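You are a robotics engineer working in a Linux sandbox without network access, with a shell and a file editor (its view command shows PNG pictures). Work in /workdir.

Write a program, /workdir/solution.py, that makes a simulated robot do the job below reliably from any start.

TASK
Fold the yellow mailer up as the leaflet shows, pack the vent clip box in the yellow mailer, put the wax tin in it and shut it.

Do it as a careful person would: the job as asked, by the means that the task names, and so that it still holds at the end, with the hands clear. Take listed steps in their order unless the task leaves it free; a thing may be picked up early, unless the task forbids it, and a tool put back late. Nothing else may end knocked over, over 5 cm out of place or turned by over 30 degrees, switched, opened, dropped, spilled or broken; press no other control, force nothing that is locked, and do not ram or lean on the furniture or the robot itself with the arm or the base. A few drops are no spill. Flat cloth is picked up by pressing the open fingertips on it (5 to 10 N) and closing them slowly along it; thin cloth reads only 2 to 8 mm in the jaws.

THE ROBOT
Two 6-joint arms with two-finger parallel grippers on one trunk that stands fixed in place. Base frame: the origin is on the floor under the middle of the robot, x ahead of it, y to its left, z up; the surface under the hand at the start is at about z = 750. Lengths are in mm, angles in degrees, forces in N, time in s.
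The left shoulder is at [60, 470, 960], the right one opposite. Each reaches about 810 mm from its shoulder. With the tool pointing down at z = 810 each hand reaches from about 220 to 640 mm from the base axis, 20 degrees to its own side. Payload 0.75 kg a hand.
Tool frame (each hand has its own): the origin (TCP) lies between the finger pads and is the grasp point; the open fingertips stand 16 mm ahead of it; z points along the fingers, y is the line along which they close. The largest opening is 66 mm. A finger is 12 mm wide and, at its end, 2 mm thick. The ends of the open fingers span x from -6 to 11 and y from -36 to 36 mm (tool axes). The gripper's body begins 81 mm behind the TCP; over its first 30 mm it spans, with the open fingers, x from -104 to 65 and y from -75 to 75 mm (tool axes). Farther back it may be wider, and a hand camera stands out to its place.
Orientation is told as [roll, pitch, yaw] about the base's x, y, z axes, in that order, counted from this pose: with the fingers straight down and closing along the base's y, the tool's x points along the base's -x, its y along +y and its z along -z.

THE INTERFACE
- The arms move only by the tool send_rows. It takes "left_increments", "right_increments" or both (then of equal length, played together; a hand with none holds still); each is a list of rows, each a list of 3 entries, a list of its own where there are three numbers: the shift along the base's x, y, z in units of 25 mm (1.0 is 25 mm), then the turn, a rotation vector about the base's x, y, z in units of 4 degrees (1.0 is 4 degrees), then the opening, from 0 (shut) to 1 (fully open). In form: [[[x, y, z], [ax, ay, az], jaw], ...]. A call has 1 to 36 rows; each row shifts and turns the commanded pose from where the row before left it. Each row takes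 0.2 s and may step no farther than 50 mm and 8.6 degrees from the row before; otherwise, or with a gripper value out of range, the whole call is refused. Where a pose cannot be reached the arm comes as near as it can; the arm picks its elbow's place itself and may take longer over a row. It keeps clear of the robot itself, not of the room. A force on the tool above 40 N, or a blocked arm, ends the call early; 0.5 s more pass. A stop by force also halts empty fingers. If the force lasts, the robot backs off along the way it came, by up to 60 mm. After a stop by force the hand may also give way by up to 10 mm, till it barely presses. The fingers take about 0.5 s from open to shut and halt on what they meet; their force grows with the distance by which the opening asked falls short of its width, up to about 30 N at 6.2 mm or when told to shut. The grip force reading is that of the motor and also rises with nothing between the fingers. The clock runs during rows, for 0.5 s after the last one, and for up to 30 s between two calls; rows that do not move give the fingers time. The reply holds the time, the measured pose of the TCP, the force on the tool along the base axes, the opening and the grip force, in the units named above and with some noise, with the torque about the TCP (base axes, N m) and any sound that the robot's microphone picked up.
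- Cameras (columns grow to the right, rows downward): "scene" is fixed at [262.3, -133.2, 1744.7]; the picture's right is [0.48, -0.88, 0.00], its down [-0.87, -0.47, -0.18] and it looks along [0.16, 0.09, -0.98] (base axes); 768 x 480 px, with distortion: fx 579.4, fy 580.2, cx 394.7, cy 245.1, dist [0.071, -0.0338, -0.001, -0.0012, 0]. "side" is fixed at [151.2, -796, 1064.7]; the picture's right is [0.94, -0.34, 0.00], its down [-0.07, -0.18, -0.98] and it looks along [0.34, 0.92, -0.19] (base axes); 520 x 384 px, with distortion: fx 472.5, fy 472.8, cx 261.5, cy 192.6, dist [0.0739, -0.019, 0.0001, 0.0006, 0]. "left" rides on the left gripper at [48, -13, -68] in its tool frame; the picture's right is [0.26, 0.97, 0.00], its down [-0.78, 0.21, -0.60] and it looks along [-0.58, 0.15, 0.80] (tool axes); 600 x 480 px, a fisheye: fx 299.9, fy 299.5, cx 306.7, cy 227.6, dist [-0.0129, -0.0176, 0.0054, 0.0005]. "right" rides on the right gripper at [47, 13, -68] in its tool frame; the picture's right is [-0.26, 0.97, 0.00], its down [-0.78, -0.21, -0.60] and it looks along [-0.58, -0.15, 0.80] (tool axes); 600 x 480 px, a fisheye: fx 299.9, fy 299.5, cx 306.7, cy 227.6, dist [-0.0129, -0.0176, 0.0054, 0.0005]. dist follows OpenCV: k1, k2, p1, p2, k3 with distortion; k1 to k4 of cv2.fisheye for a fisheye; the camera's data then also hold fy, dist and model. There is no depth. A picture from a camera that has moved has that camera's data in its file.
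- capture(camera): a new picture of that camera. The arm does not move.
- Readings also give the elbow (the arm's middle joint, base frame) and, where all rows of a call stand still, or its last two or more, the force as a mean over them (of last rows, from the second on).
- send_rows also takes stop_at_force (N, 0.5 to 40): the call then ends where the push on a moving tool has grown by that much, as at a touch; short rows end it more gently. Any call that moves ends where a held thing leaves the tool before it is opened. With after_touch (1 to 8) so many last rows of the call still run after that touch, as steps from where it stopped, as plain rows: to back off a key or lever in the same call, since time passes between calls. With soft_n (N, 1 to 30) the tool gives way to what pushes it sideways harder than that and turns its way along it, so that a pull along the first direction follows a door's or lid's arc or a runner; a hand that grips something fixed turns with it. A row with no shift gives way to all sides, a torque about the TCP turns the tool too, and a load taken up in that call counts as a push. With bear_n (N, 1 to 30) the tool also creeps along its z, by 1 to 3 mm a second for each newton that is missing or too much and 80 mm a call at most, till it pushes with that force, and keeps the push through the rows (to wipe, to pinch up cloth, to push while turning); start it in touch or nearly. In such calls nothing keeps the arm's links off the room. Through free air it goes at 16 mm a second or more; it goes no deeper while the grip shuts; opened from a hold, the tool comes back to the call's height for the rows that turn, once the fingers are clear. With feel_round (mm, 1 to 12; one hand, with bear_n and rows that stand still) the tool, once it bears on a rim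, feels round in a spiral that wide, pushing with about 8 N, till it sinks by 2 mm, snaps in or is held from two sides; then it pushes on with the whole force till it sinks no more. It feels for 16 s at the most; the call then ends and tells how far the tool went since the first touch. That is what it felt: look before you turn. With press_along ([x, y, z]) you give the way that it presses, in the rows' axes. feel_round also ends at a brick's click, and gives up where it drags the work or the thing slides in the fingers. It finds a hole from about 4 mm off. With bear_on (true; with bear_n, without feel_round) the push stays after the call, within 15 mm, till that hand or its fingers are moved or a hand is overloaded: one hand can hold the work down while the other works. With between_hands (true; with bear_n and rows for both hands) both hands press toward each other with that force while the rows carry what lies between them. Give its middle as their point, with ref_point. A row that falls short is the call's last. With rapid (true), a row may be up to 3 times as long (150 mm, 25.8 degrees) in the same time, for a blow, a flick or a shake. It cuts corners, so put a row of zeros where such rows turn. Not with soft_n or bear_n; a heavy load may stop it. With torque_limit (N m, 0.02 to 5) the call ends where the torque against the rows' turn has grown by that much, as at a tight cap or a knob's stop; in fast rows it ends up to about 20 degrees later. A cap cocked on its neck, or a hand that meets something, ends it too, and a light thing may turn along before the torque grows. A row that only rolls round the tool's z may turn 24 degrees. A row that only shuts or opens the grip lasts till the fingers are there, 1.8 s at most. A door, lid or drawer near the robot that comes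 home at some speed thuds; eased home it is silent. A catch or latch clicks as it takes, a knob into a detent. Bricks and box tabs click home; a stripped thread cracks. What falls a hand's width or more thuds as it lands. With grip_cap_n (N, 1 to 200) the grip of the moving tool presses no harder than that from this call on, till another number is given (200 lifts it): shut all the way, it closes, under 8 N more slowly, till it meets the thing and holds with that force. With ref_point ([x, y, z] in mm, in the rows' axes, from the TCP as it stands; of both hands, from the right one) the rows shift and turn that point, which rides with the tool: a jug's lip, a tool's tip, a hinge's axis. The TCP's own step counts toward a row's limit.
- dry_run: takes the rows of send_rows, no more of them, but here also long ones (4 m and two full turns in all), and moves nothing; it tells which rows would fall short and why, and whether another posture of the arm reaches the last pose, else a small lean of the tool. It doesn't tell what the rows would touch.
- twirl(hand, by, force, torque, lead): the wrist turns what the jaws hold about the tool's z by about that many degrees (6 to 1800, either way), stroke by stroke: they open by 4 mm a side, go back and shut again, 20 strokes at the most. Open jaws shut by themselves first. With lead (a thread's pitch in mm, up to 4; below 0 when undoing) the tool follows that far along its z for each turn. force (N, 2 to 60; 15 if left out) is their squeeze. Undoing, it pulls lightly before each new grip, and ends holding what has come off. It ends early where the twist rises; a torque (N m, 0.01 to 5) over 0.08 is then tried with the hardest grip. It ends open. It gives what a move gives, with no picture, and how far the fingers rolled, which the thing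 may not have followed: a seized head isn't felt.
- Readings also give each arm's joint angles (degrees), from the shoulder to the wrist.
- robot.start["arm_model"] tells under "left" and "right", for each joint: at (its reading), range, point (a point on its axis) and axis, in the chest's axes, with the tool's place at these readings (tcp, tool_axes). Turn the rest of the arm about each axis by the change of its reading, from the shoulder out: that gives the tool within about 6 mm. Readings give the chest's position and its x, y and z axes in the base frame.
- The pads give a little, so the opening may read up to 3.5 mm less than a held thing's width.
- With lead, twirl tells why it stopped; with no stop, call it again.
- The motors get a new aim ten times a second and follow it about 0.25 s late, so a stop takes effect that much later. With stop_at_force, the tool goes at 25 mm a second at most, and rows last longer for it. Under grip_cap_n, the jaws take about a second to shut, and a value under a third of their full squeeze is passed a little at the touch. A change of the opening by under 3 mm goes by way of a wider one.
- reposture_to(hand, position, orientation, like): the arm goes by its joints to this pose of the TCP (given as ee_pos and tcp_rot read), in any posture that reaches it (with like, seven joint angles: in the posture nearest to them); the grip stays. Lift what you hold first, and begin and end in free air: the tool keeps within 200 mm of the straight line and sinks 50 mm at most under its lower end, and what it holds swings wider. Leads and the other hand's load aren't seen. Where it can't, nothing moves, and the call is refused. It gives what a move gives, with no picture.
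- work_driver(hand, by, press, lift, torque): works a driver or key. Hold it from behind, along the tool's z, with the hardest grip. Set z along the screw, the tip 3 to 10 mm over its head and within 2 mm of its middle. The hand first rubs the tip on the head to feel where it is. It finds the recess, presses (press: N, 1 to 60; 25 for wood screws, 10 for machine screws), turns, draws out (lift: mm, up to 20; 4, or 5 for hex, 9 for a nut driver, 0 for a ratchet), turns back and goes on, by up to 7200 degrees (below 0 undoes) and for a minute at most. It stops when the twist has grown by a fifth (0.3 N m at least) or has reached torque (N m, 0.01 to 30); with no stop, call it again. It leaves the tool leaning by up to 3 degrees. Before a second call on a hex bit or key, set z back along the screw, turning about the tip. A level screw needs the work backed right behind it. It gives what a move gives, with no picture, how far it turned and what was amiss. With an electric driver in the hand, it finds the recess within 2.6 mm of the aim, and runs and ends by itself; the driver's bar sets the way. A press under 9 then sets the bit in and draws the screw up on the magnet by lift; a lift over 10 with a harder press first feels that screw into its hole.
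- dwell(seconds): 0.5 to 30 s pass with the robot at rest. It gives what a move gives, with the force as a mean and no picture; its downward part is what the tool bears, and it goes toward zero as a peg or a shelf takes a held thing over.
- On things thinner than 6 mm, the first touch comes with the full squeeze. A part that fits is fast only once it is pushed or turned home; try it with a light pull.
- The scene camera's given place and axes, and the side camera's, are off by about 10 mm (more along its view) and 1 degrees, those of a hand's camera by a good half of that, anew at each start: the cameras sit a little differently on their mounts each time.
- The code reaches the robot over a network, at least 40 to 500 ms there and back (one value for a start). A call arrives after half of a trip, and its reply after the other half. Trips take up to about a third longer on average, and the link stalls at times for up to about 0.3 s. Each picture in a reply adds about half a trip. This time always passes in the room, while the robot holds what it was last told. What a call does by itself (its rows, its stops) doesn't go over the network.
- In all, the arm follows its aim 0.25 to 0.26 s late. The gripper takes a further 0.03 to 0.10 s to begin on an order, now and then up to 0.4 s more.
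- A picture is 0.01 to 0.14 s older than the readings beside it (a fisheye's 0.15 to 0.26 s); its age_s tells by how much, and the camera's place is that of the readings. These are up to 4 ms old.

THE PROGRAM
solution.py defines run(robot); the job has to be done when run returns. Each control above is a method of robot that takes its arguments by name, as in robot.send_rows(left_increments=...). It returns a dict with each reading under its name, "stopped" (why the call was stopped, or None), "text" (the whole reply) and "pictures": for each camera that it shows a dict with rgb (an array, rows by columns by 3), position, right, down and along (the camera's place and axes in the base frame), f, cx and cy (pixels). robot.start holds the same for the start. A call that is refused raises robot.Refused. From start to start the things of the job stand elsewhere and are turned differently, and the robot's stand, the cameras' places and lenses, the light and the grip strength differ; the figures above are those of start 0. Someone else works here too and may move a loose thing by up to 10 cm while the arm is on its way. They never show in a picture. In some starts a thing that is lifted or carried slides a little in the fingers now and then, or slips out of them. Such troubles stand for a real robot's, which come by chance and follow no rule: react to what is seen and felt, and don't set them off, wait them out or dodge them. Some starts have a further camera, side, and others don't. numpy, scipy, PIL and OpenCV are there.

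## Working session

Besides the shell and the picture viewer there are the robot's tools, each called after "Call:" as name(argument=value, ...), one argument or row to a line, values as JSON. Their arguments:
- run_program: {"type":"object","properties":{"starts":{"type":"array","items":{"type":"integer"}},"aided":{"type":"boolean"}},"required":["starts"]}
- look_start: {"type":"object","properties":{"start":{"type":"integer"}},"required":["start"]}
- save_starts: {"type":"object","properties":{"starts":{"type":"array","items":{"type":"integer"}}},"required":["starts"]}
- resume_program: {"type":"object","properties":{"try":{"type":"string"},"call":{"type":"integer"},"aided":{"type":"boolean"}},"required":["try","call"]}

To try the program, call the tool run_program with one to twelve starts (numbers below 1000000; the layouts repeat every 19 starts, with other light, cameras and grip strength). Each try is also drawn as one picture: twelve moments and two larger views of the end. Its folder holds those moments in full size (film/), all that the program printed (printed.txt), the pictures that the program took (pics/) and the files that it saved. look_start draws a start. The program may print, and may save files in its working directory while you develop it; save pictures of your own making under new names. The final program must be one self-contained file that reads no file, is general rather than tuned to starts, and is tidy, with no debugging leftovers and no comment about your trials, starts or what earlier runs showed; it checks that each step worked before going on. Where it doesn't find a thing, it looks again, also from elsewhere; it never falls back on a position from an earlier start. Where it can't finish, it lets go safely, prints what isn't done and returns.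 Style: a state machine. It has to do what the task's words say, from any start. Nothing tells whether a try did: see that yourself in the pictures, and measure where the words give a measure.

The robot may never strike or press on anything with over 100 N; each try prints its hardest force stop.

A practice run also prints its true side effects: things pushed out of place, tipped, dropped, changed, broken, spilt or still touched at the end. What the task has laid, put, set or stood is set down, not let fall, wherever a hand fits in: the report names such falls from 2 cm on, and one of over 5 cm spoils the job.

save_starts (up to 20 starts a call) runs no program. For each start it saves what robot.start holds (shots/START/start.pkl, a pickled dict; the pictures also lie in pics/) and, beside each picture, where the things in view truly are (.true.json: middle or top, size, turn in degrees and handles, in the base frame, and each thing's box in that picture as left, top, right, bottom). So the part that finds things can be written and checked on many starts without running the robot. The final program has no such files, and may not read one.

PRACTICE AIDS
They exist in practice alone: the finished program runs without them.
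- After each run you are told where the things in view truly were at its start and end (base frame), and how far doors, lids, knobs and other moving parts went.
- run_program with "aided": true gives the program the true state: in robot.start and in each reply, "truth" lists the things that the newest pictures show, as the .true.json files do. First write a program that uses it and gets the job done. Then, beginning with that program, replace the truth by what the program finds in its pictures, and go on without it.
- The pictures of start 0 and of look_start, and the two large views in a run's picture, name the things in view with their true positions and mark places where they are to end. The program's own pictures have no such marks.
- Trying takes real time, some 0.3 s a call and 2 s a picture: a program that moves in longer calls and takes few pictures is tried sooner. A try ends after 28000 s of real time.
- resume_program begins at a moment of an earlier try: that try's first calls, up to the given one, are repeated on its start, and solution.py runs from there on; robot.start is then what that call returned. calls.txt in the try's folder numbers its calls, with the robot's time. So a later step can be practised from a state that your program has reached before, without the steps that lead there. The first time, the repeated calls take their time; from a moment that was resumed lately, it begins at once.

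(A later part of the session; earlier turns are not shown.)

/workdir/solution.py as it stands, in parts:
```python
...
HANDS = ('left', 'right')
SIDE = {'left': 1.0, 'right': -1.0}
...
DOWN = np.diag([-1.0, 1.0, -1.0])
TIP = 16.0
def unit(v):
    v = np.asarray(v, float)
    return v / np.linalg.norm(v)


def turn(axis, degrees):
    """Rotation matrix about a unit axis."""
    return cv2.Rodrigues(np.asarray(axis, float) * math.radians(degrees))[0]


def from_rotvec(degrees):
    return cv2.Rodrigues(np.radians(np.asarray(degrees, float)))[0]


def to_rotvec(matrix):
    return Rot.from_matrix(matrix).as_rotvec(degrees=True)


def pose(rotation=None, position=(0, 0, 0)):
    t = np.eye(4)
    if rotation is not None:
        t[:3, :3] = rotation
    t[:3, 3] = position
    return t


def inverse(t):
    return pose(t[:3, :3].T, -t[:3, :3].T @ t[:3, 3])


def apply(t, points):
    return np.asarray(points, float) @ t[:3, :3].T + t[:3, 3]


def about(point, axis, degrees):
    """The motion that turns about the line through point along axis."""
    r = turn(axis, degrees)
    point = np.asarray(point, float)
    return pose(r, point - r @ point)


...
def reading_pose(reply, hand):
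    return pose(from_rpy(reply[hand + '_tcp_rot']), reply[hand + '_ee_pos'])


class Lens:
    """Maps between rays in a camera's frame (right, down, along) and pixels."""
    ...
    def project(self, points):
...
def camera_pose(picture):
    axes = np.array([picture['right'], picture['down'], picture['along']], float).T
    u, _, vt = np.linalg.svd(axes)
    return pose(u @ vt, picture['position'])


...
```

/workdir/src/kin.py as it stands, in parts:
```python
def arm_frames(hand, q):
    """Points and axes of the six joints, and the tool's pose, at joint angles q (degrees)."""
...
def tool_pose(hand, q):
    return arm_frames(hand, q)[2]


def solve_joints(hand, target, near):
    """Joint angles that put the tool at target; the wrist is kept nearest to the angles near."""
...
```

```bash
cd /workdir; cat >> src/kin.py <<'E'


def jacobian(hand, q):
    """Shift of the TCP (mm) and turn of the tool (degrees) for one degree of each joint."""
    points, axes, tool = arm_frames(hand, q)
    return np.r_[np.cross(axes, tool[:3, 3] - points).T * math.pi / 180, axes.T]


def weight_torques(hand, q):
    """Rough torques (N m) with which the motors bear the arm's own weight."""
    p, axes, tool = arm_frames(hand, q)
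    masses = [(0.8, 1, p[1] + 0.68 * (p[2] - p[1])), (0.32, 2, p[2] + 0.35 * (p[3] - p[2])),
              (0.41, 3, p[2] + 0.84 * (p[3] - p[2])), (0.115, 4, p[3] + 45 * tool[:3, 2]),
              (0.75, 5, p[3] + 100 * tool[:3, 2] - 10 * tool[:3, 0])]
    torques = np.zeros(6)
    for mass, link, centre in masses:
        arms = centre - p[:link + 1]
        torques[:link + 1] += (axes[:link + 1, 0] * arms[:, 1] - axes[:link + 1, 1] * arms[:, 0]) * mass * 0.00981
    return torques


def facing(along, camera_side):
    """Tool axes: fingers point along `along`, the hand camera sits toward `camera_side`."""
    z = unit(along)
    x = unit(np.asarray(camera_side, float) - z * np.dot(camera_side, z))
    return np.array([x, np.cross(z, x), z]).T


def between(a, b, t):
    """The pose a share t of the way from a to b."""
    rotation = from_rotvec(to_rotvec(b[:3, :3] @ a[:3, :3].T) * t) @ a[:3, :3]
    return pose(rotation, a[:3, 3] + (b[:3, 3] - a[:3, 3]) * t)
E
cat > src/motion.py <<'E'


# ---------------------------------------------------------------- moving the arms

FULL_GAP = 66.0
SAG = np.array([0, 0.148, 0.125, 0.5, 0.45, 0.3])          # degrees per N m of weight
PLAY = np.array([0.15, 0.19, 0.15, 0.14, 0.17, 0.08])      # degrees a joint trails by friction
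PLAY_BY_LOAD = np.array([0, 0.078, 0.07, 0.1, 0.2, 0])
STIFFNESS = np.array([2.0, 2.5, 2.5, 0.6, 1.5, 0.5])       # N m per degree


class Trouble(Exception):
    """A step could not be done."""


class Arm:
    """One arm: its true pose from the readings, and commands that make up for sag and friction."""

    def __init__(self, hand, reply):
        self.hand = hand
        self.side = SIDE[hand]
        self.bias = np.zeros(6)
        self.mount = NOMINAL_MOUNT[hand]
        self.gap = FULL_GAP
        self.read(reply)
        self.reset()

    def read(self, reply):
        near = np.delete(np.array(reply[self.hand + '_joint angles'], float), 2)
        self.q = solve_joints(self.hand, reading_pose(reply, self.hand), near)
        self.width = reply[self.hand + '_width']
        self.force = np.array(reply[self.hand + '_ft_force'], float)

    def reset(self):
        self.goal = self.q.copy()
        self.trail = np.zeros(6)
        self.push = np.zeros(3)
        self.sent = self.command(self.q, self.trail, self.push)

    @property
    def tool(self):
        return tool_pose(self.hand, self.q + self.bias)

    @property
    def aim(self):
        return tool_pose(self.hand, self.goal + self.bias)

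    def command(self, q, trail, push):
        weight = weight_torques(self.hand, q)
        torque = jacobian(self.hand, q)[:3].T @ push * (0.18 / math.pi)
        return q + SAG * weight + trail * (PLAY + PLAY_BY_LOAD * np.abs(weight)) + torque / STIFFNESS

    def rows(self, steps, free):
        """Rows for steps of (true pose, gap in mm, push in N)."""
        rows = []
        last = self.q if free else self.goal
        before = tool_pose(self.hand, self.sent)
        for target, self.gap, self.push in steps:
            self.goal = solve_joints(self.hand, target, self.goal + self.bias) - self.bias
            self.trail = np.clip(self.trail + (self.goal - last) / 0.12, -1, 1)
            last = self.goal
            self.sent = self.command(self.goal, self.trail, self.push)
            after = tool_pose(self.hand, self.sent)
            rows.append([((after[:3, 3] - before[:3, 3]) / 25).tolist(),
                         (to_rotvec(after[:3, :3] @ before[:3, :3].T) / 4).tolist(),
                         float(np.clip(self.gap / FULL_GAP, 0, 1))])
            before = after
        return rows

    def learn(self):
        """After a move through free air, what is left of the error is put down to the command."""
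        self.sent = self.sent + 0.7 * (self.q - self.goal)


class Path:
    """Steps for one arm, one for each row, built up from where the arm was last sent."""

    def __init__(self, arm):
        self.arm = arm
        self.end, self.gap, self.push = arm.aim, arm.gap, arm.push
        self.steps = []

    def to(self, target=None, gap=None, push=None, speed=25.0, rows=1):
        target = self.end if target is None else target
        gap = self.gap if gap is None else gap
        push = self.push if push is None else np.asarray(push, float)
        length = np.linalg.norm(target[:3, 3] - self.end[:3, 3])
        angle = np.linalg.norm(to_rotvec(target[:3, :3] @ self.end[:3, :3].T))
        count = max(rows, math.ceil(length / speed), math.ceil(angle / min(5.5, 1.0 + speed / 2)))
        for k in range(1, count + 1):
            t = k / count
            self.steps.append((between(self.end, target, t), self.gap + (gap - self.gap) * t,
                               self.push + (push - self.push) * t))
        self.end, self.gap, self.push = target, gap, push
        return self

    def by(self, shift, **options):
        return self.to(pose(None, shift) @ self.end, **options)

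    def through(self, targets, **options):
        for target in targets:
            self.to(target, **options)
        return self

    def wait(self, rows):
        self.steps += [(self.end, self.gap, self.push)] * rows
        return self


class Body:
    """The robot's two arms and its cameras."""

    def __init__(self, robot):
        self.robot = robot
        self.arms = {hand: Arm(hand, robot.start) for hand in HANDS}
        self.cameras = list(robot.start['pictures'])
        self.heard = ''

    def send(self, *paths, free=False):
        """Play the paths together. Free paths touch nothing, so their errors can be learnt from."""
        count = max(len(path.steps) for path in paths)
        for path in paths:
            path.wait(count - len(path.steps))
        self.heard = ''
        for first in range(0, count, 36):
            reply = self.robot.send_rows(**{
                path.arm.hand + '_increments': path.arm.rows(path.steps[first:first + 36], free and first == 0)
                for path in paths})
            self.heard += reply['text']
            for arm in self.arms.values():
                arm.read(reply)
            if reply['stopped'] or 'out of reach' in reply['text']:
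                for path in paths:
                    path.arm.reset()
                raise Trouble('a move ended early (%s)' % (reply['stopped'] or 'out of reach'))
        if free:
            for path in paths:
                path.arm.learn()

    def move(self, *paths, within=None):
        """Move through free air, and if asked settle to within so many mm."""
        self.send(*(path.wait(1) for path in paths), free=True)
        for _ in range(3 if within else 0):
            late = [p.arm for p in paths if np.linalg.norm(p.arm.tool[:3, 3] - p.arm.aim[:3, 3]) > within]
            if late:
                self.send(*(Path(arm).wait(2) for arm in late), free=True)

    def picture(self, camera):
        return self.robot.capture(camera=camera)['pictures'][camera]
E
cat > src/calib.py <<'E'


# ---------------------------------------------------------------- the flat blank and the fingers in pictures

TABLE = 750.0
CARD = 3.0
NOMINAL_MOUNT = {hand: pose(np.array([[0.2588 * s, -0.7765, -0.5745], [0.9659, 0.2081 * s, 0.1539 * s],
                                      [0, -0.5948, 0.8039]]), (47.3, -12.5 * s, -68.4))
                 for hand, s in SIDE.items()}
# Half of the blank's outline (u away from the robot, v to the left), from the middle of its floor.
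HALF_OUTLINE = np.array([
    (-96, 0), (-97.5, 5.5), (-101, 9.5), (-106.9, 11), (-106.8, 90), (-104.2, 93), (-104.2, 108), (-89.3, 134.1),
    (-53, 134.1), (-50, 131), (-48.8, 134.1), (-48.8, 155), (-44.8, 155), (-41.9, 219.5), (41.9, 219.5),
    (44.8, 155), (48.8, 155), (48.8, 134.1), (50, 131), (53, 134.1), (89.8, 134.1), (105, 108), (105, 93),
    (110, 84), (113, 96), (122, 111), (135, 124), (150, 134), (174.8, 134), (192.2, 83.5), (199, 83.5),
    (199, 78.4), (235, 78.4), (244, 76), (250.5, 69.5), (253, 60), (253, 0)])


def nudge(x):
    """A small motion from a shift (mm) and a rotation vector (degrees)."""
    return pose(from_rotvec(x[3:6]), x[:3])


def flat_pose(x, y, yaw):
    """The mailer's frame: on the table under the middle of its floor."""
    return pose(turn(Z, yaw), (x, y, TABLE))


def outline_samples():
    """Points on the blank's upper outline, with their outward directions."""
    points, normals = [], []
    for a, b in zip(HALF_OUTLINE[:-1], HALF_OUTLINE[1:]):
        length = np.linalg.norm(b - a)
        if length >= 12:
            d = (b - a) / length
            for t in np.linspace(3, length - 3, max(2, int(length / 4))):
                for s in (1, -1):
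                    points.append((a[0] + d[0] * t, s * (a[1] + d[1] * t), CARD))
                    normals.append((-d[1], s * d[0], 0))
    return np.array(points), np.array(normals)


def yellow_mask(rgb):
    rgb = cv2.GaussianBlur(rgb.astype(np.float32), (0, 0), 0.8)
    r, g, b = rgb[..., 0], rgb[..., 1], rgb[..., 2]
    return ((np.minimum(r, g) - b) > 0.38 * (np.maximum(r, g) + 10)) & (r > 0.9 * g) & (g > 0.6 * r)


def top_view(picture, camera, image, box, height, cell):
    """An image laid onto a level plane; rows run along the base's x, columns along its y."""
    xs, ys = np.arange(box[0], box[1], cell), np.arange(box[2], box[3], cell)
    grid = np.stack(list(np.meshgrid(xs, ys, indexing='ij')) + [np.full((len(xs), len(ys)), height)], -1)
    pixels = Lens(picture).project(apply(inverse(camera), grid)).astype(np.float32)
    return cv2.remap(image, pixels[..., 0], pixels[..., 1], cv2.INTER_LINEAR)


def search_blank(picture, camera):
    """The flat blank's rough place (x, y, yaw) and how well it matches (0 to 1)."""
    cell, box = 4.0, (-50, 800, -600, 600)
    seen = top_view(picture, camera, yellow_mask(picture['rgb']).astype(np.float32), box, TABLE + CARD, cell)
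    outline = np.r_[HALF_OUTLINE, HALF_OUTLINE[::-1] * (1, -1)]
    best = (-1.0, None)
    for yaw in range(-60, 61, 2):
        shape = np.zeros((150, 150), np.float32)
        corners = (outline @ turn(Z, yaw)[:2, :2].T / cell + 75)[:, ::-1]
        cv2.fillPoly(shape, [np.round(corners * 8).astype(np.int32)], 1.0, shift=3)
        rim = cv2.dilate(shape, np.ones((9, 9), np.uint8)) - shape
        _, score, _, at = cv2.minMaxLoc(cv2.matchTemplate(seen, (shape - rim) / shape.sum(), cv2.TM_CCORR))
        if score > best[0]:
            best = (score, np.array([box[0] + (at[1] + 75) * cell, box[2] + (at[0] + 75) * cell, yaw]))
    return best[1], best[0]


def edge_normals(lens, to_camera, points, tangents, outwards):
    """Pixels of edge points and the edges' normals there, pointing outward."""
    p = lens.project(apply(to_camera, points))
    t = lens.project(apply(to_camera, points + 0.5 * tangents)) - p
    o = lens.project(apply(to_camera, points + 0.5 * outwards)) - p
    n = np.stack([t[:, 1], -t[:, 0]], 1) / np.maximum(np.linalg.norm(t, axis=1, keepdims=True), 1e-9)
    return p, n * np.where((n * o).sum(1) < 0, -1.0, 1.0)[:, None]


def profiles(image, p, n, reach):
    """The image along each normal, in half pixels, from reach + 5 pixels inside to as far outside."""
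    at = (p[:, None] + n[:, None] * np.arange(-reach - 5, reach + 5.01, 0.5)[None, :, None]).astype(np.float32)
    return cv2.remap(image, at[..., 0], at[..., 1], cv2.INTER_LINEAR)


def strongest_step(drop, allowed, reach, least):
    """Where along each profile the allowed drop is greatest (pixels), and whether it is a clear one."""
    rows = np.arange(len(drop))
    k = np.clip((drop * allowed).argmax(1), 1, drop.shape[1] - 2)
    a, b, c = drop[rows, k - 1], drop[rows, k], drop[rows, k + 1]
    good = (b > least) & allowed[rows, k] & (b >= a) & (b >= c)
    return k / 2 - reach + 0.25 * (a - c) / np.minimum(a - 2 * b + c, -1e-3), good


def edge_errors(lens, to_camera, points, pixels, normals):
    return ((lens.project(apply(to_camera, points)) - pixels) * normals).sum(1)


def fit_blank(picture, camera):
    """Refine a camera's pose in the flat blank's frame. Gives it with the edge points that fit."""
    lens = Lens(picture)
    points, outwards = outline_samples()
    rgb = cv2.GaussianBlur(picture['rgb'].astype(np.float32), (0, 0), 0.7)
    chroma, value = rgb[..., 1] - rgb[..., 2], rgb.max(2)
    edges = None
    for reach in (30, 20, 12, 6, 3, 3):
        p, n = edge_normals(lens, inverse(camera), points, np.cross(outwards, Z), outwards)
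        c, v = profiles(chroma, p, n, reach), profiles(value, p, n, reach)
        purity = c / (v + 10)
        allowed = (purity[:, 4:-16] > 0.4) & (purity[:, 18:-2] < 0.33) & (v[:, 20:] > 60)
        offset, good = strongest_step(c[:, 8:-12] - c[:, 12:-8], allowed, reach, 10)
        if good.sum() < 30:
            return camera, None
        edges = (points[good], (p + n * offset[:, None])[good], n[good])
        damping = 0.15 if reach > 6 else 0.02
        fit = least_squares(lambda x: np.r_[edge_errors(lens, inverse(camera @ nudge(x)), *edges), x * damping],
                            np.zeros(6), loss='soft_l1' if reach > 6 else 'cauchy', f_scale=max(0.5, reach / 8))
        camera = camera @ nudge(fit.x)
    close = np.abs(edge_errors(lens, inverse(camera), *edges)) < 1.0
    return camera, tuple(part[close] for part in edges) if close.sum() >= 60 else None


FINGER_X = 3.5      # the middle of a fingertip along the tool's x


def finger_section(gap, side, back):
    """The four corners of a finger, so many mm back from its tip."""
    x0, x1 = FINGER_X - 4.95 - 0.344 * back, FINGER_X + 4.95 + 0.21 * back
    y0, y1 = gap / 2 - 0.13 + 0.091 * back, gap / 2 + 1.46 + 0.407 * back
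    return np.array([(x, side * y, TIP - back) for x, y in ((x0, y0), (x1, y0), (x1, y1), (x0, y1))])


def finger_outline(gap, eye):
    """Points, tangents and outward directions on both fingers' outlines as seen from eye."""
    samples = []
    for side in (1, -1):
        corners = np.r_[finger_section(gap, side, 0), finger_section(gap, side, 32)]
        for i, j in [(k, (k + 1) % 4) for k in range(4)] + [(k, k + 4) for k in range(4)]:
            a, b = corners[i], corners[j]
            beside = (corners - eye) @ unit(np.cross(a - eye, b - eye))
            length = np.linalg.norm(b - a)
            if length > 5 and (beside.min() > -1e-3 or beside.max() < 1e-3):
                for t in np.linspace(1.5 / length, 1 - 1.5 / length, 8 if length < 15 else 14):
                    point = a + (b - a) * t
                    samples.append((point, (b - a) / length, unit(point - corners.mean(0))))
    return [np.array(part) for part in zip(*samples)]


def fit_fingers(shots, mount):
    """A hand camera's pose on its hand, from the open fingers in its (picture, gap) shots."""
    lens = Lens(shots[0][0])
    values = [cv2.GaussianBlur(p['rgb'][..., :2].astype(np.float32).mean(2), (0, 0), 0.7) for p, _ in shots]
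    x = np.zeros(6)
    for reach in (30, 30, 20, 12, 6, 3, 3):
        found = []
        for value, (_, gap) in zip(values, shots):
            camera = mount @ nudge(x)
            points, tangents, outwards = finger_outline(gap, camera[:3, 3])
            p, n = edge_normals(lens, inverse(camera), points, tangents, outwards)
            v = profiles(value, p, n, reach)
            allowed = (v[:, :-20] < 62) & (v[:, 2:-18] < 62)
            offset, good = strongest_step(v[:, 12:-8] - v[:, 8:-12], allowed, reach, 12)
            found.append((points[good], (p + n * offset[:, None])[good], n[good]))
        edges = [np.concatenate(part) for part in zip(*found)]
        weights = np.array([0.1, 0.1, 0.1, 3, 3, 3])
        x = least_squares(lambda x: np.r_[edge_errors(lens, inverse(mount @ nudge(x)), *edges), x * weights], x,
                          loss='soft_l1' if reach > 6 else 'cauchy', f_scale=max(0.5, reach / 10)).x
    close = np.abs(edge_errors(lens, inverse(mount @ nudge(x)), *edges)) < 1.0
    return mount @ nudge(x), close.sum() / (len(shots) * len(points))


def solve_calibration(views, mounts, place):
    """Joint offsets, hand camera mounts and the blank's place from views of (hand, joints, camera in blank)."""
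    def unpack(x):
        parts = {}
        for k, hand in enumerate(HANDS):
            own = x[3 + 12 * k:15 + 12 * k]
            parts[hand] = (own[:6], about((0, 0, TIP), unit(own[9:] + 1e-9), np.linalg.norm(own[9:]))
                           @ pose(None, own[6:9]) @ mounts[hand])
        return flat_pose(*x[:3]), parts

    def errors(x):
        frame, parts = unpack(x)
        out = []
        for hand, q, seen in views:
            bias, mount = parts[hand]
            read, true = tool_pose(hand, q + bias), frame @ seen @ inverse(mount)
            out.append(np.r_[(true[:3, 3] - read[:3, 3]) / 1.0, to_rotvec(true[:3, :3] @ read[:3, :3].T) / 0.3])
        return np.array(out)

    spread = np.r_[50, 50, 10, np.tile([0.8, 0.7, 1.0, 2, 2, 2, 0.2, 0.2, 0.2, 0.5, 0.5, 0.5], 2)]
    first = np.r_[place, np.zeros(24)]
    x = least_squares(lambda x: np.r_[errors(x).ravel(), (x - first) / spread], first, loss='soft_l1', f_scale=2).x
    return unpack(x) + (errors(x),)
E
cat > src/dev_head.py <<'E'


# ---------------------------------------------------------------- dev helpers
import pickle, base64, zlib, time
np.set_printoptions(precision=1, suppress=True, linewidth=170)
SHORT = {'front wall':'F','back wall':'B','left front ear':'LFE','right front ear':'RFE','left back ear':'LBE','right back ear':'RBE','left outer wall':'LO','right outer wall':'RO','left wall top':'LT','right wall top':'RT','left inner wall':'LI','right inner wall':'RI','lid':'LID','left lid wing':'LW','right lid wing':'RW'}
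class Spy:
    def __init__(self, robot, calls=0):
        self.r=robot; self.start=robot.start; self.Refused=robot.Refused; self.calls=calls; self.truth={}; self.log=[]; self.note(robot.start); self.npic=0
    def note(self,r):
        self.last=r; self.fresh={}
        for t in r.get('truth') or []: self.truth[t['name']]=t; self.fresh[t['name']]=t
    def send_rows(self,**k):
        r=self.r.send_rows(**k); self.calls+=1; self.note(r)
        self.log.append((self.calls,k,{a:b for a,b in r.items() if a not in('pictures','text')}))
        known=('time','left_','right_','chest','left joints','right joints')
        for l in r['text'].split('\n'):
            if not l.startswith(known): print('   !',self.calls,l[:200])
        return r
    def capture(self,camera):
        r=self.r.capture(camera=camera); self.calls+=1; self.note(r); return r
    def dwell(self,**k):
        r=self.r.dwell(**k); self.calls+=1; self.note(r); return r
    def angles(self):
        o=[]
        for n,t in sorted(self.fresh.items()):
            if 'now' in t and n.startswith('yellow') and abs(t['now'])>=.5: o.append('%s %.0f'%(SHORT.get(n[14:],n[14:]),t['now']))
        m=self.fresh.get('yellow mailer')
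        return ('M%s y%.0f t%s '%([int(c) for c in m['centre']],m['yaw']+90,m['tilt']) if m else '')+' '.join(o)
def dump_state(spy,name,obj):
    body=obj.body; r=body.robot; body.robot=None
    pickle.dump((spy.calls,obj),open('state_%s.pkl'%name,'wb')); body.robot=r
    print('== state',name,'call',spy.calls)
def load_state(robot,blob):
    class U(pickle.Unpickler):
        def find_class(s,m,n): return globals()[n] if n in globals() and not m.startswith(('numpy','builtins')) else super().find_class(m,n)
    import io
    calls,obj=U(io.BytesIO(zlib.decompress(base64.b64decode(blob)))).load()
    spy=Spy(robot,calls); obj.body.robot=spy
    return spy,obj
E
cat > src/job0.py <<'E'


class Job:
    def __init__(self, robot):
        self.body = Body(robot)
        self.left, self.right = self.body.arms['left'], self.body.arms['right']

    def park(self, *arms):
        self.body.move(*(Path(arm).to(pose(DOWN, (290, 340 * arm.side, 1050)), gap=FULL_GAP) for arm in arms))

    def survey(self):
        body = self.body
        self.park(self.left, self.right)
        picture = body.picture('scene')
        place, score = search_blank(picture, camera_pose(picture))
        scene, edges = fit_blank(picture, inverse(flat_pose(*place)) @ camera_pose(picture))
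        print('blank', place, score, len(edges[0]))
        views, mounts = [], {}
        for arm in (self.left, self.right):
            s = arm.side
            shots = []
            for (u, v, z), along, cam in (((20, 70, 150), (0, -0.2, -1), (-1, 0, 0)),
                                          ((30, 60, 90), (0.3, -0.7, -1), (-1, 0, 0)),
                                          ((-10, 40, 80), (0.1, -0.5, -1), (-0.3, 1, 0)),
                                          ((-20, 90, 80), (0.1, 0.1, -1), (-0.5, 1, 0)),
                                          ((0, 70, 90), (0.6, -0.3, -1), (-1, 0.3, 0))):
                at = apply(flat_pose(*place), (u, s * v, z))
                body.move(Path(arm).to(pose(facing(np.multiply(along, (1, s, 1)), np.multiply(cam, (1, s, 1))), at)).wait(1))
                shots.append((body.picture(arm.hand), arm.width, arm.q))
            mounts[arm.hand], share = fit_fingers([shot[:2] for shot in shots], NOMINAL_MOUNT[arm.hand])
            print('fingers', share, mounts[arm.hand][:3, 3])
            for picture, _, q in shots:
                seen, edges = fit_blank(picture, inverse(flat_pose(*place)) @ tool_pose(arm.hand, q) @ mounts[arm.hand])
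                print('  edges', edges and len(edges[0]))
                if edges:
                    views.append((arm.hand, q, seen))
            body.move(Path(arm).to(pose(DOWN, (320, 260 * s, 950))))
        self.frame, parts, errors = solve_calibration(views, mounts, place)
        print(errors, self.frame[:3, 3], to_rotvec(self.frame[:3, :3]))
        for hand, (bias, mount) in parts.items():
            body.arms[hand].bias, body.arms[hand].mount = bias, mount
            print(hand, bias, mount[:3, 3])
        self.scene = self.frame @ scene
E
cat > build.py <<'E'
import sys,base64,zlib,pickle,glob
# build.py main.py [run state]
parts=['geo','kin','calib','motion']+[p for p in('model','job0') if glob.glob(f'src/{p}.py')]+['dev_head']
src=''.join(open(f'src/{p}.py').read() for p in parts)
blob=None
if len(sys.argv)>2:
    run=sorted(glob.glob(f'runs/{sys.argv[2]}*'))[0]
    raw=open(f'{run}/state_{sys.argv[3]}.pkl','rb').read()
    blob=base64.b64encode(zlib.compress(raw)).decode()
    import pickletools
    print(run,'call',next(a for o,a,_ in pickletools.genops(raw) if o.name.startswith('BININT')))
open('solution.py','w').write(src+f'\nBLOB={blob!r}\n'+open(sys.argv[1]).read())
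E
cat > exp3.py <<'E'
def run(robot):
    spy=Spy(robot); job=Job(spy); job.survey(); body=job.body; L,R=job.left,job.right
    dump_state(spy,'cal',job)
    M=job.frame
    def tip(p,along,cam): 
        T=pose(facing(along,cam),p); return M@T@pose(None,(-FINGER_X,0,-TIP))
    def where(a): return apply(inverse(M)@a.tool,(FINGER_X,0,TIP))
    for a in (L,R):
        s=a.side
        body.move(Path(a).to(tip((0,s*50,15),(0.2,-s*.5,-1),(-1,0,0)),gap=0),within=1)
        print(a.hand,where(a))
        for z in (8,5,3,1):
            body.send(Path(a).to(tip((0,s*50,z),(0.2,-s*.5,-1),(-1,0,0)),speed=3).wait(2)); print(z,where(a),a.force)
        for f in (3,6,9,12,15,9,3,0):
            body.send(Path(a).to(push=(0,0,-f)).wait(2)); print('push',f,where(a),a.force,a.q-a.goal)
            if f in(3,15):
                pic=body.picture(a.hand); seen,e=fit_blank(pic,inverse(M)@a.tool@a.mount)
                print('    seen',apply(seen@inverse(a.mount),(FINGER_X,0,TIP)),e and len(e[0]),spy.angles())
        body.move(Path(a).by((0,0,40)).to(pose(DOWN,(320,260*s,950))))
E
python3 build.py exp3.py
```

```text
(no output)
```

Call:
run_program(
  starts=[14,13],
  aided=true,
)

```text
start 14: the program crashed; ended at 52 s after 24 calls; force stops 0; side effects: none; picture: runs/005_start14/film.png
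truly, at the start (base frame, mm): yellow mailer middle [370.0, 50.0, 751.0], turned -90.0 degrees; vent clip box middle [470.0, 282.0, 758.0], turned 16.0 degrees; yellow mailer inside top [374.0, 50.0, 753.0], turned -90.0 degrees; wax tin middle [354.0, -222.0, 758.0], turned -72.0 degrees; yellow mailer left inner wall middle [370.0, 238.0, 751.0], turned to -0.0 degrees (shut 90.0, open 0.0); yellow mailer left wall top middle [370.0, 206.0, 751.0], turned to -0.0 degrees (shut 90.0, open 0.0); yellow mailer left outer wall middle [370.0, 173.0, 751.0], turned to -0.0 degrees (shut 90.0, open 0.0); yellow mailer left front ear middle [296.0, 160.0, 751.0], turned to -0.0 degrees (shut 90.0, open 0.0); yellow mailer left back ear middle [445.0, 160.0, 751.0], turned to 0.0 degrees (shut 90.0, open 0.0); yellow mailer right front ear middle [296.0, -60.0, 751.0], turned to -0.0 degrees (shut 90.0, open 0.0); yellow mailer right outer wall middle [370.0, -73.0, 751.0], turned to -0.0 degrees (shut 90.0, open 0.0); yellow mailer right wall top middle [370.0, -106.0, 751.0], turned to -0.0 degrees (shut 90.0, open 0.0); pivot cap middle [315.0, 415.0, 756.0], turned -90.0 degrees; yellow mailer right inner wall middle [370.0, -138.0, 751.0], turned to -0.0 degrees (shut 90.0, open 0.0); yellow mailer front wall middle [294.0, 50.0, 751.0], turned to 0.0 degrees (shut 90.0, open 0.0); yellow mailer left lid wing middle [520.0, 153.0, 751.0], turned to 0.0 degrees (shut 90.0, open 0.0)
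truly, at the end (base frame, mm): yellow mailer middle [370.0, 50.0, 751.0], turned -90.0 degrees; vent clip box middle [470.0, 282.0, 758.0], turned 16.0 degrees; yellow mailer inside top [374.0, 50.0, 753.0], turned -90.0 degrees; wax tin middle [354.0, -222.0, 758.0], turned -72.0 degrees; yellow mailer left inner wall middle [370.0, 238.0, 751.0], turned to -0.0 degrees (shut 90.0, open 0.0); yellow mailer left wall top middle [370.0, 206.0, 751.0], turned to -0.0 degrees (shut 90.0, open 0.0); yellow mailer left outer wall middle [370.0, 173.0, 751.0], turned to -0.0 degrees (shut 90.0, open 0.0); yellow mailer left front ear middle [296.0, 160.0, 751.0], turned to -0.0 degrees (shut 90.0, open 0.0); yellow mailer right inner wall middle [370.0, -138.0, 751.0], turned to -0.0 degrees (shut 90.0, open 0.0); pivot cap middle [315.0, 415.0, 756.0], turned -90.0 degrees; yellow mailer right wall top middle [370.0, -106.0, 751.0], turned to -0.0 degrees (shut 90.0, open 0.0); yellow mailer left back ear middle [445.0, 160.0, 751.0], turned to 0.0 degrees (shut 90.0, open 0.0); yellow mailer right outer wall middle [370.0, -73.0, 751.0], turned to -0.0 degrees (shut 90.0, open 0.0); green cloth middle [308.0, -466.0, 769.0]; yellow mailer right front ear middle [296.0, -60.0, 751.0], turned to -0.0 degrees (shut 90.0, open 0.0); yellow mailer front wall middle [294.0, 50.0, 751.0], turned to 0.0 degrees (shut 90.0, open 0.0)
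truly, parts that move: yellow mailer left inner wall turns from 90 (shut) to 0 (open) degrees: -0 at the start, -0 to -0 on the way, -0 at the end; yellow mailer left wall top turns from 90 (shut) to 0 (open) degrees: -0 at the start, -0 to -0 on the way, -0 at the end; yellow mailer left outer wall turns from 90 (shut) to 0 (open) degrees: -0 at the start, -0 to -0 on the way, -0 at the end; yellow mailer left front ear turns from 90 (shut) to 0 (open) degrees: -0 at the start, -0 to -0 on the way, -0 at the end; yellow mailer left back ear turns from 90 (shut) to 0 (open) degrees: 0 at the start, 0 to 0 on the way, 0 at the end; yellow mailer right front ear turns from 90 (shut) to 0 (open) degrees: -0 at the start, -0 to -0 on the way, -0 at the end; yellow mailer right outer wall turns from 90 (shut) to 0 (open) degrees: -0 at the start, -0 to -0 on the way, -0 at the end; yellow mailer right wall top turns from 90 (shut) to 0 (open) degrees: -0 at the start, -0 to -0 on the way, -0 at the end
blank [386.  36.   0.] 0.9533120393753052 343
fingers 0.9777777777777777 [ 47.7 -12.1 -69.9]
  edges 216
  edges 146
  edges 161
  edges 199
  edges 167
fingers 0.9666666666666667 [ 42.3  12.1 -57.5]
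  edges 210
  edges 154
  edges 192
  edges 195
  edges 177
[[ 0.5 -0.5  1.9  0.5 -0.3  0.1]
 [ 0.2  0.4 -0.5  0.5 -0.3  0.2]
 [ 0.4  0.1 -0.1  0.   1.  -0. ]
 [-0.2  0.1  0.8  0.2  0.7  0.1]
 [-0.7 -0.2 -0.6  0.5  0.1 -0.1]
 [-0.2  1.9  2.2 -0.4 -0.3 -0.2]
 [ 0.6  0.  -0.1  0.1 -0.6 -0.3]
 [ 0.6 -1.3 -0.3 -0.3  0.2  0.6]
 [-0.4 -0.4 -0.2 -0.8  0.2 -0.5]
 [-0.7  0.2 -0.4 -0.1 -0.2  0.1]] [368.1  51.9 750. ] [0.  0.  0.6]
left [-1.1 -0.8  0.5  1.5  1.8 -0.1] [ 47.4 -12.1 -70.1]
right [ 1.1 -0.5  0.7 -2.1 -1.3 -2.9] [ 42.4  12.3 -57.5]
Traceback (most recent call last):
  File "solution.py", line 619, in run
    dump_state(spy,'cal',job)
    ~~~~~~~~~~^^^^^^^^^^^^^^^
  File "solution.py", line 606, in dump_state
    pickle.dump((spy.calls,obj),open('state_%s.pkl'%name,'wb')); body.robot=r
    ~~~~~~~~~~~^^^^^^^^^^^^^^^^^^^^^^^^^^^^^^^^^^^^^^^^^^^^^^^^
_pickle.PicklingError: Can't pickle <class '<run_path>.Job'>: import of module '<run_path>' failed

start 13: the program crashed; ended at 47 s after 24 calls; force stops 0; side effects: none; picture: runs/005_start13/film.png
truly, at the start (base frame, mm): yellow mailer middle [400.0, 25.0, 751.0], turned -91.0 degrees; vent clip box middle [561.0, 213.0, 758.0], turned -38.0 degrees; yellow mailer inside top [404.0, 25.0, 753.0], turned -91.0 degrees; wax tin middle [479.0, -226.0, 758.0], turned 122.0 degrees; yellow mailer left inner wall middle [404.0, 213.0, 751.0], turned to -0.0 degrees (shut 90.0, open 0.0); yellow mailer left wall top middle [403.0, 181.0, 751.0], turned to -0.0 degrees (shut 90.0, open 0.0); yellow mailer left outer wall middle [402.0, 148.0, 751.0], turned to -0.0 degrees (shut 90.0, open 0.0); yellow mailer left front ear middle [328.0, 137.0, 751.0], turned to -0.0 degrees (shut 90.0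, open 0.0); yellow mailer left back ear middle [476.0, 133.0, 751.0], turned to 0.0 degrees (shut 90.0, open 0.0); yellow mailer right front ear middle [323.0, -83.0, 751.0], turned to -0.0 degrees (shut 90.0, open 0.0); yellow mailer right inner wall middle [395.0, -163.0, 751.0], turned to -0.0 degrees (shut 90.0, open 0.0); yellow mailer right wall top middle [396.0, -131.0, 751.0], turned to -0.0 degrees (shut 90.0, open 0.0); yellow mailer right outer wall middle [397.0, -98.0, 751.0], turned to -0.0 degrees (shut 90.0, open 0.0); yellow mailer front wall middle [324.0, 27.0, 751.0], turned to 0.0 degrees (shut 90.0, open 0.0); yellow mailer left lid wing middle [552.0, 125.0, 751.0], turned to 0.0 degrees (shut 90.0, open 0.0); pivot cap middle [315.0, 415.0, 756.0], turned -90.0 degrees
truly, at the end (base frame, mm): yellow mailer middle [400.0, 25.0, 751.0], turned -91.0 degrees; vent clip box middle [561.0, 213.0, 758.0], turned -38.0 degrees; yellow mailer inside top [404.0, 25.0, 753.0], turned -91.0 degrees; wax tin middle [479.0, -226.0, 758.0], turned 122.0 degrees; yellow mailer left inner wall middle [404.0, 213.0, 751.0], turned to -0.0 degrees (shut 90.0, open 0.0); yellow mailer left wall top middle [403.0, 181.0, 751.0], turned to -0.0 degrees (shut 90.0, open 0.0); yellow mailer right inner wall middle [395.0, -163.0, 751.0], turned to -0.0 degrees (shut 90.0, open 0.0); yellow mailer left front ear middle [328.0, 137.0, 751.0], turned to -0.0 degrees (shut 90.0, open 0.0); yellow mailer left outer wall middle [402.0, 148.0, 751.0], turned to -0.0 degrees (shut 90.0, open 0.0); yellow mailer right wall top middle [396.0, -131.0, 751.0], turned to -0.0 degrees (shut 90.0, open 0.0); yellow mailer right front ear middle [323.0, -83.0, 751.0], turned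 to -0.0 degrees (shut 90.0, open 0.0); yellow mailer right outer wall middle [397.0, -98.0, 751.0], turned to -0.0 degrees (shut 90.0, open 0.0); green cloth middle [308.0, -466.0, 769.0]; yellow mailer left back ear middle [476.0, 133.0, 751.0], turned to 0.0 degrees (shut 90.0, open 0.0); yellow mailer right back ear middle [472.0, -87.0, 751.0], turned to 0.0 degrees (shut 90.0, open 0.0); spoiler middle [315.0, 500.0, 758.0], turned -90.0 degrees
truly, parts that move: yellow mailer left inner wall turns from 90 (shut) to 0 (open) degrees: -0 at the start, -0 to -0 on the way, -0 at the end; yellow mailer left wall top turns from 90 (shut) to 0 (open) degrees: -0 at the start, -0 to -0 on the way, -0 at the end; yellow mailer left outer wall turns from 90 (shut) to 0 (open) degrees: -0 at the start, -0 to -0 on the way, -0 at the end; yellow mailer left front ear turns from 90 (shut) to 0 (open) degrees: -0 at the start, -0 to -0 on the way, -0 at the end; yellow mailer left back ear turns from 90 (shut) to 0 (open) degrees: 0 at the start, 0 to 0 on the way, 0 at the end; yellow mailer right front ear turns from 90 (shut) to 0 (open) degrees: -0 at the start, -0 to -0 on the way, -0 at the end; yellow mailer right inner wall turns from 90 (shut) to 0 (open) degrees: -0 at the start, -0 to -0 on the way, -0 at the end; yellow mailer right wall top turns from 90 (shut) to 0 (open) degrees: -0 at the start, -0 to -0 on the way, -0 at the end
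blank [398.  16.  -2.] 0.9143629670143127 346
fingers 0.9722222222222222 [ 45.4 -13.6 -63.3]
  edges 219
  edges 132
  edges 149
  edges 188
  edges 170
fingers 0.9805555555555555 [ 49.8  10.2 -77.5]
  edges 235
  edges 160
  edges 211
  edges 208
  edges 176
[[ 0.2 -0.5  1.2  0.6 -0.6  0.2]
 [ 0.2  0.6 -0.5  0.2 -0.2  0. ]
 [ 0.1  0.1 -0.2  0.3  0.7  0. ]
 [-0.1 -0.3  0.6  0.2  0.5  0.2]
 [-0.4 -0.4 -0.5  0.2 -0.  -0. ]
 [-0.1  1.2  1.9 -0.2 -0.6 -0.2]
 [ 0.3  0.1 -0.1 -0.5 -0.5 -0.5]
 [ 0.7 -1.1 -0.6 -0.3  0.7  0.6]
 [-0.1 -0.3  0.4 -0.5  0.5 -0.4]
 [-0.7  0.6 -0.5 -0.4  0.1 -0.1]] [399.4  24.1 750. ] [ 0.   0.  -1.5]
left [ 1.3 -0.3  0.  -3.  -0.5  2.4] [ 45.3 -13.8 -63.4]
right [ 0.3 -0.3  0.1 -1.5  1.   0.1] [ 50.   10.6 -77.4]
Traceback (most recent call last):
  File "solution.py", line 619, in run
    dump_state(spy,'cal',job)
    ~~~~~~~~~~^^^^^^^^^^^^^^^
  File "solution.py", line 606, in dump_state
    pickle.dump((spy.calls,obj),open('state_%s.pkl'%name,'wb')); body.robot=r
    ~~~~~~~~~~~^^^^^^^^^^^^^^^^^^^^^^^^^^^^^^^^^^^^^^^^^^^^^^^^
_pickle.PicklingError: Can't pickle <class '<run_path>.Job'>: import of module '<run_path>' failed
```

```bash
cd /workdir; for r in $(ls -d runs/* | tail -2); do echo $r; head -42 $r/printed.txt; done
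```

```text
runs/005_start13
blank [398.  16.  -2.] 0.9143629670143127 346
fingers 0.9722222222222222 [ 45.4 -13.6 -63.3]
  edges 219
  edges 132
  edges 149
  edges 188
  edges 170
fingers 0.9805555555555555 [ 49.8  10.2 -77.5]
  edges 235
  edges 160
  edges 211
  edges 208
  edges 176
[[ 0.2 -0.5  1.2  0.6 -0.6  0.2]
 [ 0.2  0.6 -0.5  0.2 -0.2  0. ]
 [ 0.1  0.1 -0.2  0.3  0.7  0. ]
 [-0.1 -0.3  0.6  0.2  0.5  0.2]
 [-0.4 -0.4 -0.5  0.2 -0.  -0. ]
 [-0.1  1.2  1.9 -0.2 -0.6 -0.2]
 [ 0.3  0.1 -0.1 -0.5 -0.5 -0.5]
 [ 0.7 -1.1 -0.6 -0.3  0.7  0.6]
 [-0.1 -0.3  0.4 -0.5  0.5 -0.4]
 [-0.7  0.6 -0.5 -0.4  0.1 -0.1]] [399.4  24.1 750. ] [ 0.   0.  -1.5]
left [ 1.3 -0.3  0.  -3.  -0.5  2.4] [ 45.3 -13.8 -63.4]
right [ 0.3 -0.3  0.1 -1.5  1.   0.1] [ 50.   10.6 -77.4]
Traceback (most recent call last):
  File "solution.py", line 619, in run
    dump_state(spy,'cal',job)
    ~~~~~~~~~~^^^^^^^^^^^^^^^
  File "solution.py", line 606, in dump_state
    pickle.dump((spy.calls,obj),open('state_%s.pkl'%name,'wb')); body.robot=r
    ~~~~~~~~~~~^^^^^^^^^^^^^^^^^^^^^^^^^^^^^^^^^^^^^^^^^^^^^^^^
_pickle.PicklingError: Can't pickle <class '<run_path>.Job'>: import of module '<run_path>' failed
runs/005_start14
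blank [386.  36.   0.] 0.9533120393753052 343
fingers 0.9777777777777777 [ 47.7 -12.1 -69.9]
  edges 216
  edges 146
  edges 161
  edges 199
  edges 167
fingers 0.9666666666666667 [ 42.3  12.1 -57.5]
  edges 210
  edges 154
  edges 192
  edges 195
  edges 177
[[ 0.5 -0.5  1.9  0.5 -0.3  0.1]
 [ 0.2  0.4 -0.5  0.5 -0.3  0.2]
 [ 0.4  0.1 -0.1  0.   1.  -0. ]
 [-0.2  0.1  0.8  0.2  0.7  0.1]
 [-0.7 -0.2 -0.6  0.5  0.1 -0.1]
 [-0.2  1.9  2.2 -0.4 -0.3 -0.2]
 [ 0.6  0.  -0.1  0.1 -0.6 -0.3]
 [ 0.6 -1.3 -0.3 -0.3  0.2  0.6]
 [-0.4 -0.4 -0.2 -0.8  0.2 -0.5]
 [-0.7  0.2 -0.4 -0.1 -0.2  0.1]] [368.1  51.9 750. ] [0.  0.  0.6]
left [-1.1 -0.8  0.5  1.5  1.8 -0.1] [ 47.4 -12.1 -70.1]
right [ 1.1 -0.5  0.7 -2.1 -1.3 -2.9] [ 42.4  12.3 -57.5]
Traceback (most recent call last):
  File "solution.py", line 619, in run
    dump_state(spy,'cal',job)
    ~~~~~~~~~~^^^^^^^^^^^^^^^
  File "solution.py", line 606, in dump_state
    pickle.dump((spy.calls,obj),open('state_%s.pkl'%name,'wb')); body.robot=r
    ~~~~~~~~~~~^^^^^^^^^^^^^^^^^^^^^^^^^^^^^^^^^^^^^^^^^^^^^^^^
_pickle.PicklingError: Can't pickle <class '<run_path>.Job'>: import of module '<run_path>' failed
```

```bash
cd /workdir; python3 - <<'E'
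s=open('src/dev_head.py').read()
s=s.replace("import pickle, base64, zlib, time\n","""import pickle, base64, zlib, time, sys, types
_m=types.ModuleType('sol'); sys.modules['sol']=_m
def _reg():
    for n,c in list(globals().items()):
        if isinstance(c,type) and c.__module__ in('<run_path>','__main__','sol'): c.__module__='sol'; setattr(_m,n,c)
_logf=open('log.txt','w')
_print=print
def print(*a,**k): _print(*a,**k,file=_logf,flush=True)
""")
s=s.replace("    body=obj.body; r=body.robot","    _reg(); body=obj.body; r=body.robot")
a=s.index("    class U(");b=s.index("    spy=Spy(robot,calls)")
s=s[:a]+"    _reg(); calls,obj=pickle.loads(zlib.decompress(base64.b64decode(blob)))\n"+s[b:]
open('src/dev_head.py','w').write(s)
s=open('src/job0.py').read()
s=s.replace("                print('  edges', edges and len(edges[0]))\n","").replace("print(errors, self","print(np.abs(errors).max(0), self")
open('src/job0.py','w').write(s)
E
python3 build.py exp3.py; cat > last.sh <<'E'
#!/bin/bash
# last.sh [n]: logs of the newest n run folders
for r in $(ls -dt /workdir/runs/* | head -${1:-1} | sort); do echo "## $r"; cat $r/log.txt; done
E
chmod +x last.sh
```

```text
(no output)
```

Call:
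run_program(
  starts=[14],
  aided=true,
)

```text
start 14: the program crashed; ended at 78 s after 38 calls; force stops 1, the hardest at 46 N; side effects: none; picture: runs/006_start14/film.png
truly, at the start (base frame, mm): yellow mailer middle [370.0, 50.0, 751.0], turned -90.0 degrees; vent clip box middle [470.0, 282.0, 758.0], turned 16.0 degrees; yellow mailer inside top [374.0, 50.0, 753.0], turned -90.0 degrees; wax tin middle [354.0, -222.0, 758.0], turned -72.0 degrees; yellow mailer left inner wall middle [370.0, 238.0, 751.0], turned to -0.0 degrees (shut 90.0, open 0.0); yellow mailer left wall top middle [370.0, 206.0, 751.0], turned to -0.0 degrees (shut 90.0, open 0.0); yellow mailer left outer wall middle [370.0, 173.0, 751.0], turned to -0.0 degrees (shut 90.0, open 0.0); yellow mailer left front ear middle [296.0, 160.0, 751.0], turned to -0.0 degrees (shut 90.0, open 0.0); yellow mailer left back ear middle [445.0, 160.0, 751.0], turned to 0.0 degrees (shut 90.0, open 0.0); yellow mailer right front ear middle [296.0, -60.0, 751.0], turned to -0.0 degrees (shut 90.0, open 0.0); yellow mailer right outer wall middle [370.0, -73.0, 751.0], turned to -0.0 degrees (shut 90.0, open 0.0); yellow mailer right wall top middle [370.0, -106.0, 751.0], turned to -0.0 degrees (shut 90.0, open 0.0); pivot cap middle [315.0, 415.0, 756.0], turned -90.0 degrees; yellow mailer right inner wall middle [370.0, -138.0, 751.0], turned to -0.0 degrees (shut 90.0, open 0.0); yellow mailer front wall middle [294.0, 50.0, 751.0], turned to 0.0 degrees (shut 90.0, open 0.0); yellow mailer left lid wing middle [520.0, 153.0, 751.0], turned to 0.0 degrees (shut 90.0, open 0.0)
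truly, at the end (base frame, mm): yellow mailer middle [373.0, 48.0, 752.0], turned -90.0 degrees; vent clip box middle [470.0, 282.0, 758.0], turned 16.0 degrees; yellow mailer inside top [377.0, 48.0, 753.0], turned -90.0 degrees; wax tin middle [354.0, -222.0, 758.0], turned -72.0 degrees; yellow mailer left outer wall middle [373.0, 171.0, 752.0], turned to 0.3 degrees (shut 90.0, open 0.0); yellow mailer back wall middle [449.0, 48.0, 752.0], turned to 0.0 degrees (shut 90.0, open 0.0); yellow mailer front wall middle [297.0, 48.0, 752.0], turned to 0.2 degrees (shut 90.0, open 0.0); yellow mailer left back ear middle [447.0, 158.0, 752.0], turned to 0.0 degrees (shut 90.0, open 0.0); yellow mailer left front ear middle [298.0, 158.0, 752.0], turned to 0.1 degrees (shut 90.0, open 0.0); yellow mailer left wall top middle [373.0, 204.0, 752.0], turned to 0.0 degrees (shut 90.0, open 0.0); yellow mailer left inner wall middle [373.0, 236.0, 752.0], turned to 0.0 degrees (shut 90.0, open 0.0); yellow mailer left lid wing middle [523.0, 151.0, 752.0], turned to 0.0 degrees (shut 90.0, open 0.0); yellow mailer lid middle [523.0, 48.0, 752.0], turned to -0.0 degrees (shut 90.0, open 0.0); yellow mailer right outer wall middle [373.0, -75.0, 752.0], turned to 0.1 degrees (shut 90.0, open 0.0); yellow mailer right back ear middle [447.0, -62.0, 752.0], turned to 0.0 degrees (shut 90.0, open 0.0); yellow mailer right front ear middle [298.0, -62.0, 752.0], turned to 0.0 degrees (shut 90.0, open 0.0)
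truly, parts that move: yellow mailer left inner wall turns from 90 (shut) to 0 (open) degrees: -0 at the start, -0 to -0 on the way, 0 at the end; yellow mailer left wall top turns from 90 (shut) to 0 (open) degrees: -0 at the start, -0 to -0 on the way, 0 at the end; yellow mailer left outer wall turns from 90 (shut) to 0 (open) degrees: -0 at the start, -0 to 0.3 on the way, 0.3 at the end; yellow mailer left front ear turns from 90 (shut) to 0 (open) degrees: -0 at the start, -0 to 0.1 on the way, 0.1 at the end; yellow mailer left back ear turns from 90 (shut) to 0 (open) degrees: 0 at the start, 0 to 0 on the way, 0 at the end; yellow mailer right front ear turns from 90 (shut) to 0 (open) degrees: -0 at the start, -0 to -0 on the way, 0 at the end; yellow mailer right outer wall turns from 90 (shut) to 0 (open) degrees: -0 at the start, -0 to 0.1 on the way, 0.1 at the end; yellow mailer right wall top turns from 90 (shut) to 0 (open) degrees: -0 at the start, -0 to -0 on the way, -0 at the end
Traceback (most recent call last):
  File "solution.py", line 634, in run
    body.send(Path(a).to(push=(0,0,-f)).wait(2)); print('push',f,where(a),a.force,a.q-a.goal)
    ~~~~~~~~~^^^^^^^^^^^^^^^^^^^^^^^^^^^^^^^^^^^
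  File "solution.py", line 517, in send
    raise Trouble('a move ended early (%s)' % (reply['stopped'] or 'out of reach'))
sol.Trouble: a move ended early (stopped in row 3 (left hand): the force on the tool passed its limit at 46 N (the readings are from after the stop); the commanded pose is now the measured one)
```

```bash
cd /workdir; ./last.sh
```

```text
## /workdir/runs/006_start14
blank [386.  36.   0.] 0.9530755281448364 343
fingers 0.9777777777777777 [ 47.7 -12.1 -69.9]
fingers 0.9666666666666667 [ 42.2  12.1 -57.5]
[0.9 1.6 1.9 0.8 0.8 0.4] [368.  52. 750.] [0.  0.  0.6]
left [-1.1 -0.8  0.6  1.5  1.8 -0.1] [ 47.4 -12.1 -70.1]
right [ 1.1 -0.4  0.6 -2.1 -1.3 -2.8] [ 42.4  12.3 -57.4]
== state cal call 24
left [ 0.7 50.5 17. ]
8 [-2.  50.   8.1] [-0.9  0.4  3.3]
5 [-1.9 49.8  7.2] [-4.1  4.5  7.8]
3 [-1.5 49.4  7. ] [-6.   6.8 10.5]
1 [-0.4 48.   6.8] [-7.8  7.1 14.9]
push 3 [ 0.2 47.3  6.7] [-6.2  7.  16. ] [ 0.1 -0.7 -0.1 -0.4  0.3  0.7]
    seen [-2.9 50.4  5.5] 93 M[373, 48, 751] y0 t0 
push 6 [ 0.4 46.9  6.6] [-3.8  4.8 20.2] [ 0.2 -0.6 -0.2 -0.7  0.3  1.1]
push 9 [ 0.5 46.7  6.5] [-2.1  5.9 28.3] [ 0.  -0.6 -0.1  1.6  0.2 -1.3]
push 12 [ 0.5 46.8  6.4] [-6.6  6.4 31.5] [ 0.2 -0.6 -0.1  0.1  0.2  0.8]
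   ! 38 stops so far: 1, the hardest at 46 N
   ! 38 stopped in row 3 (left hand): the force on the tool passed its limit at 46 N (the readings are from after the stop); the commanded pose is now the measured one
```

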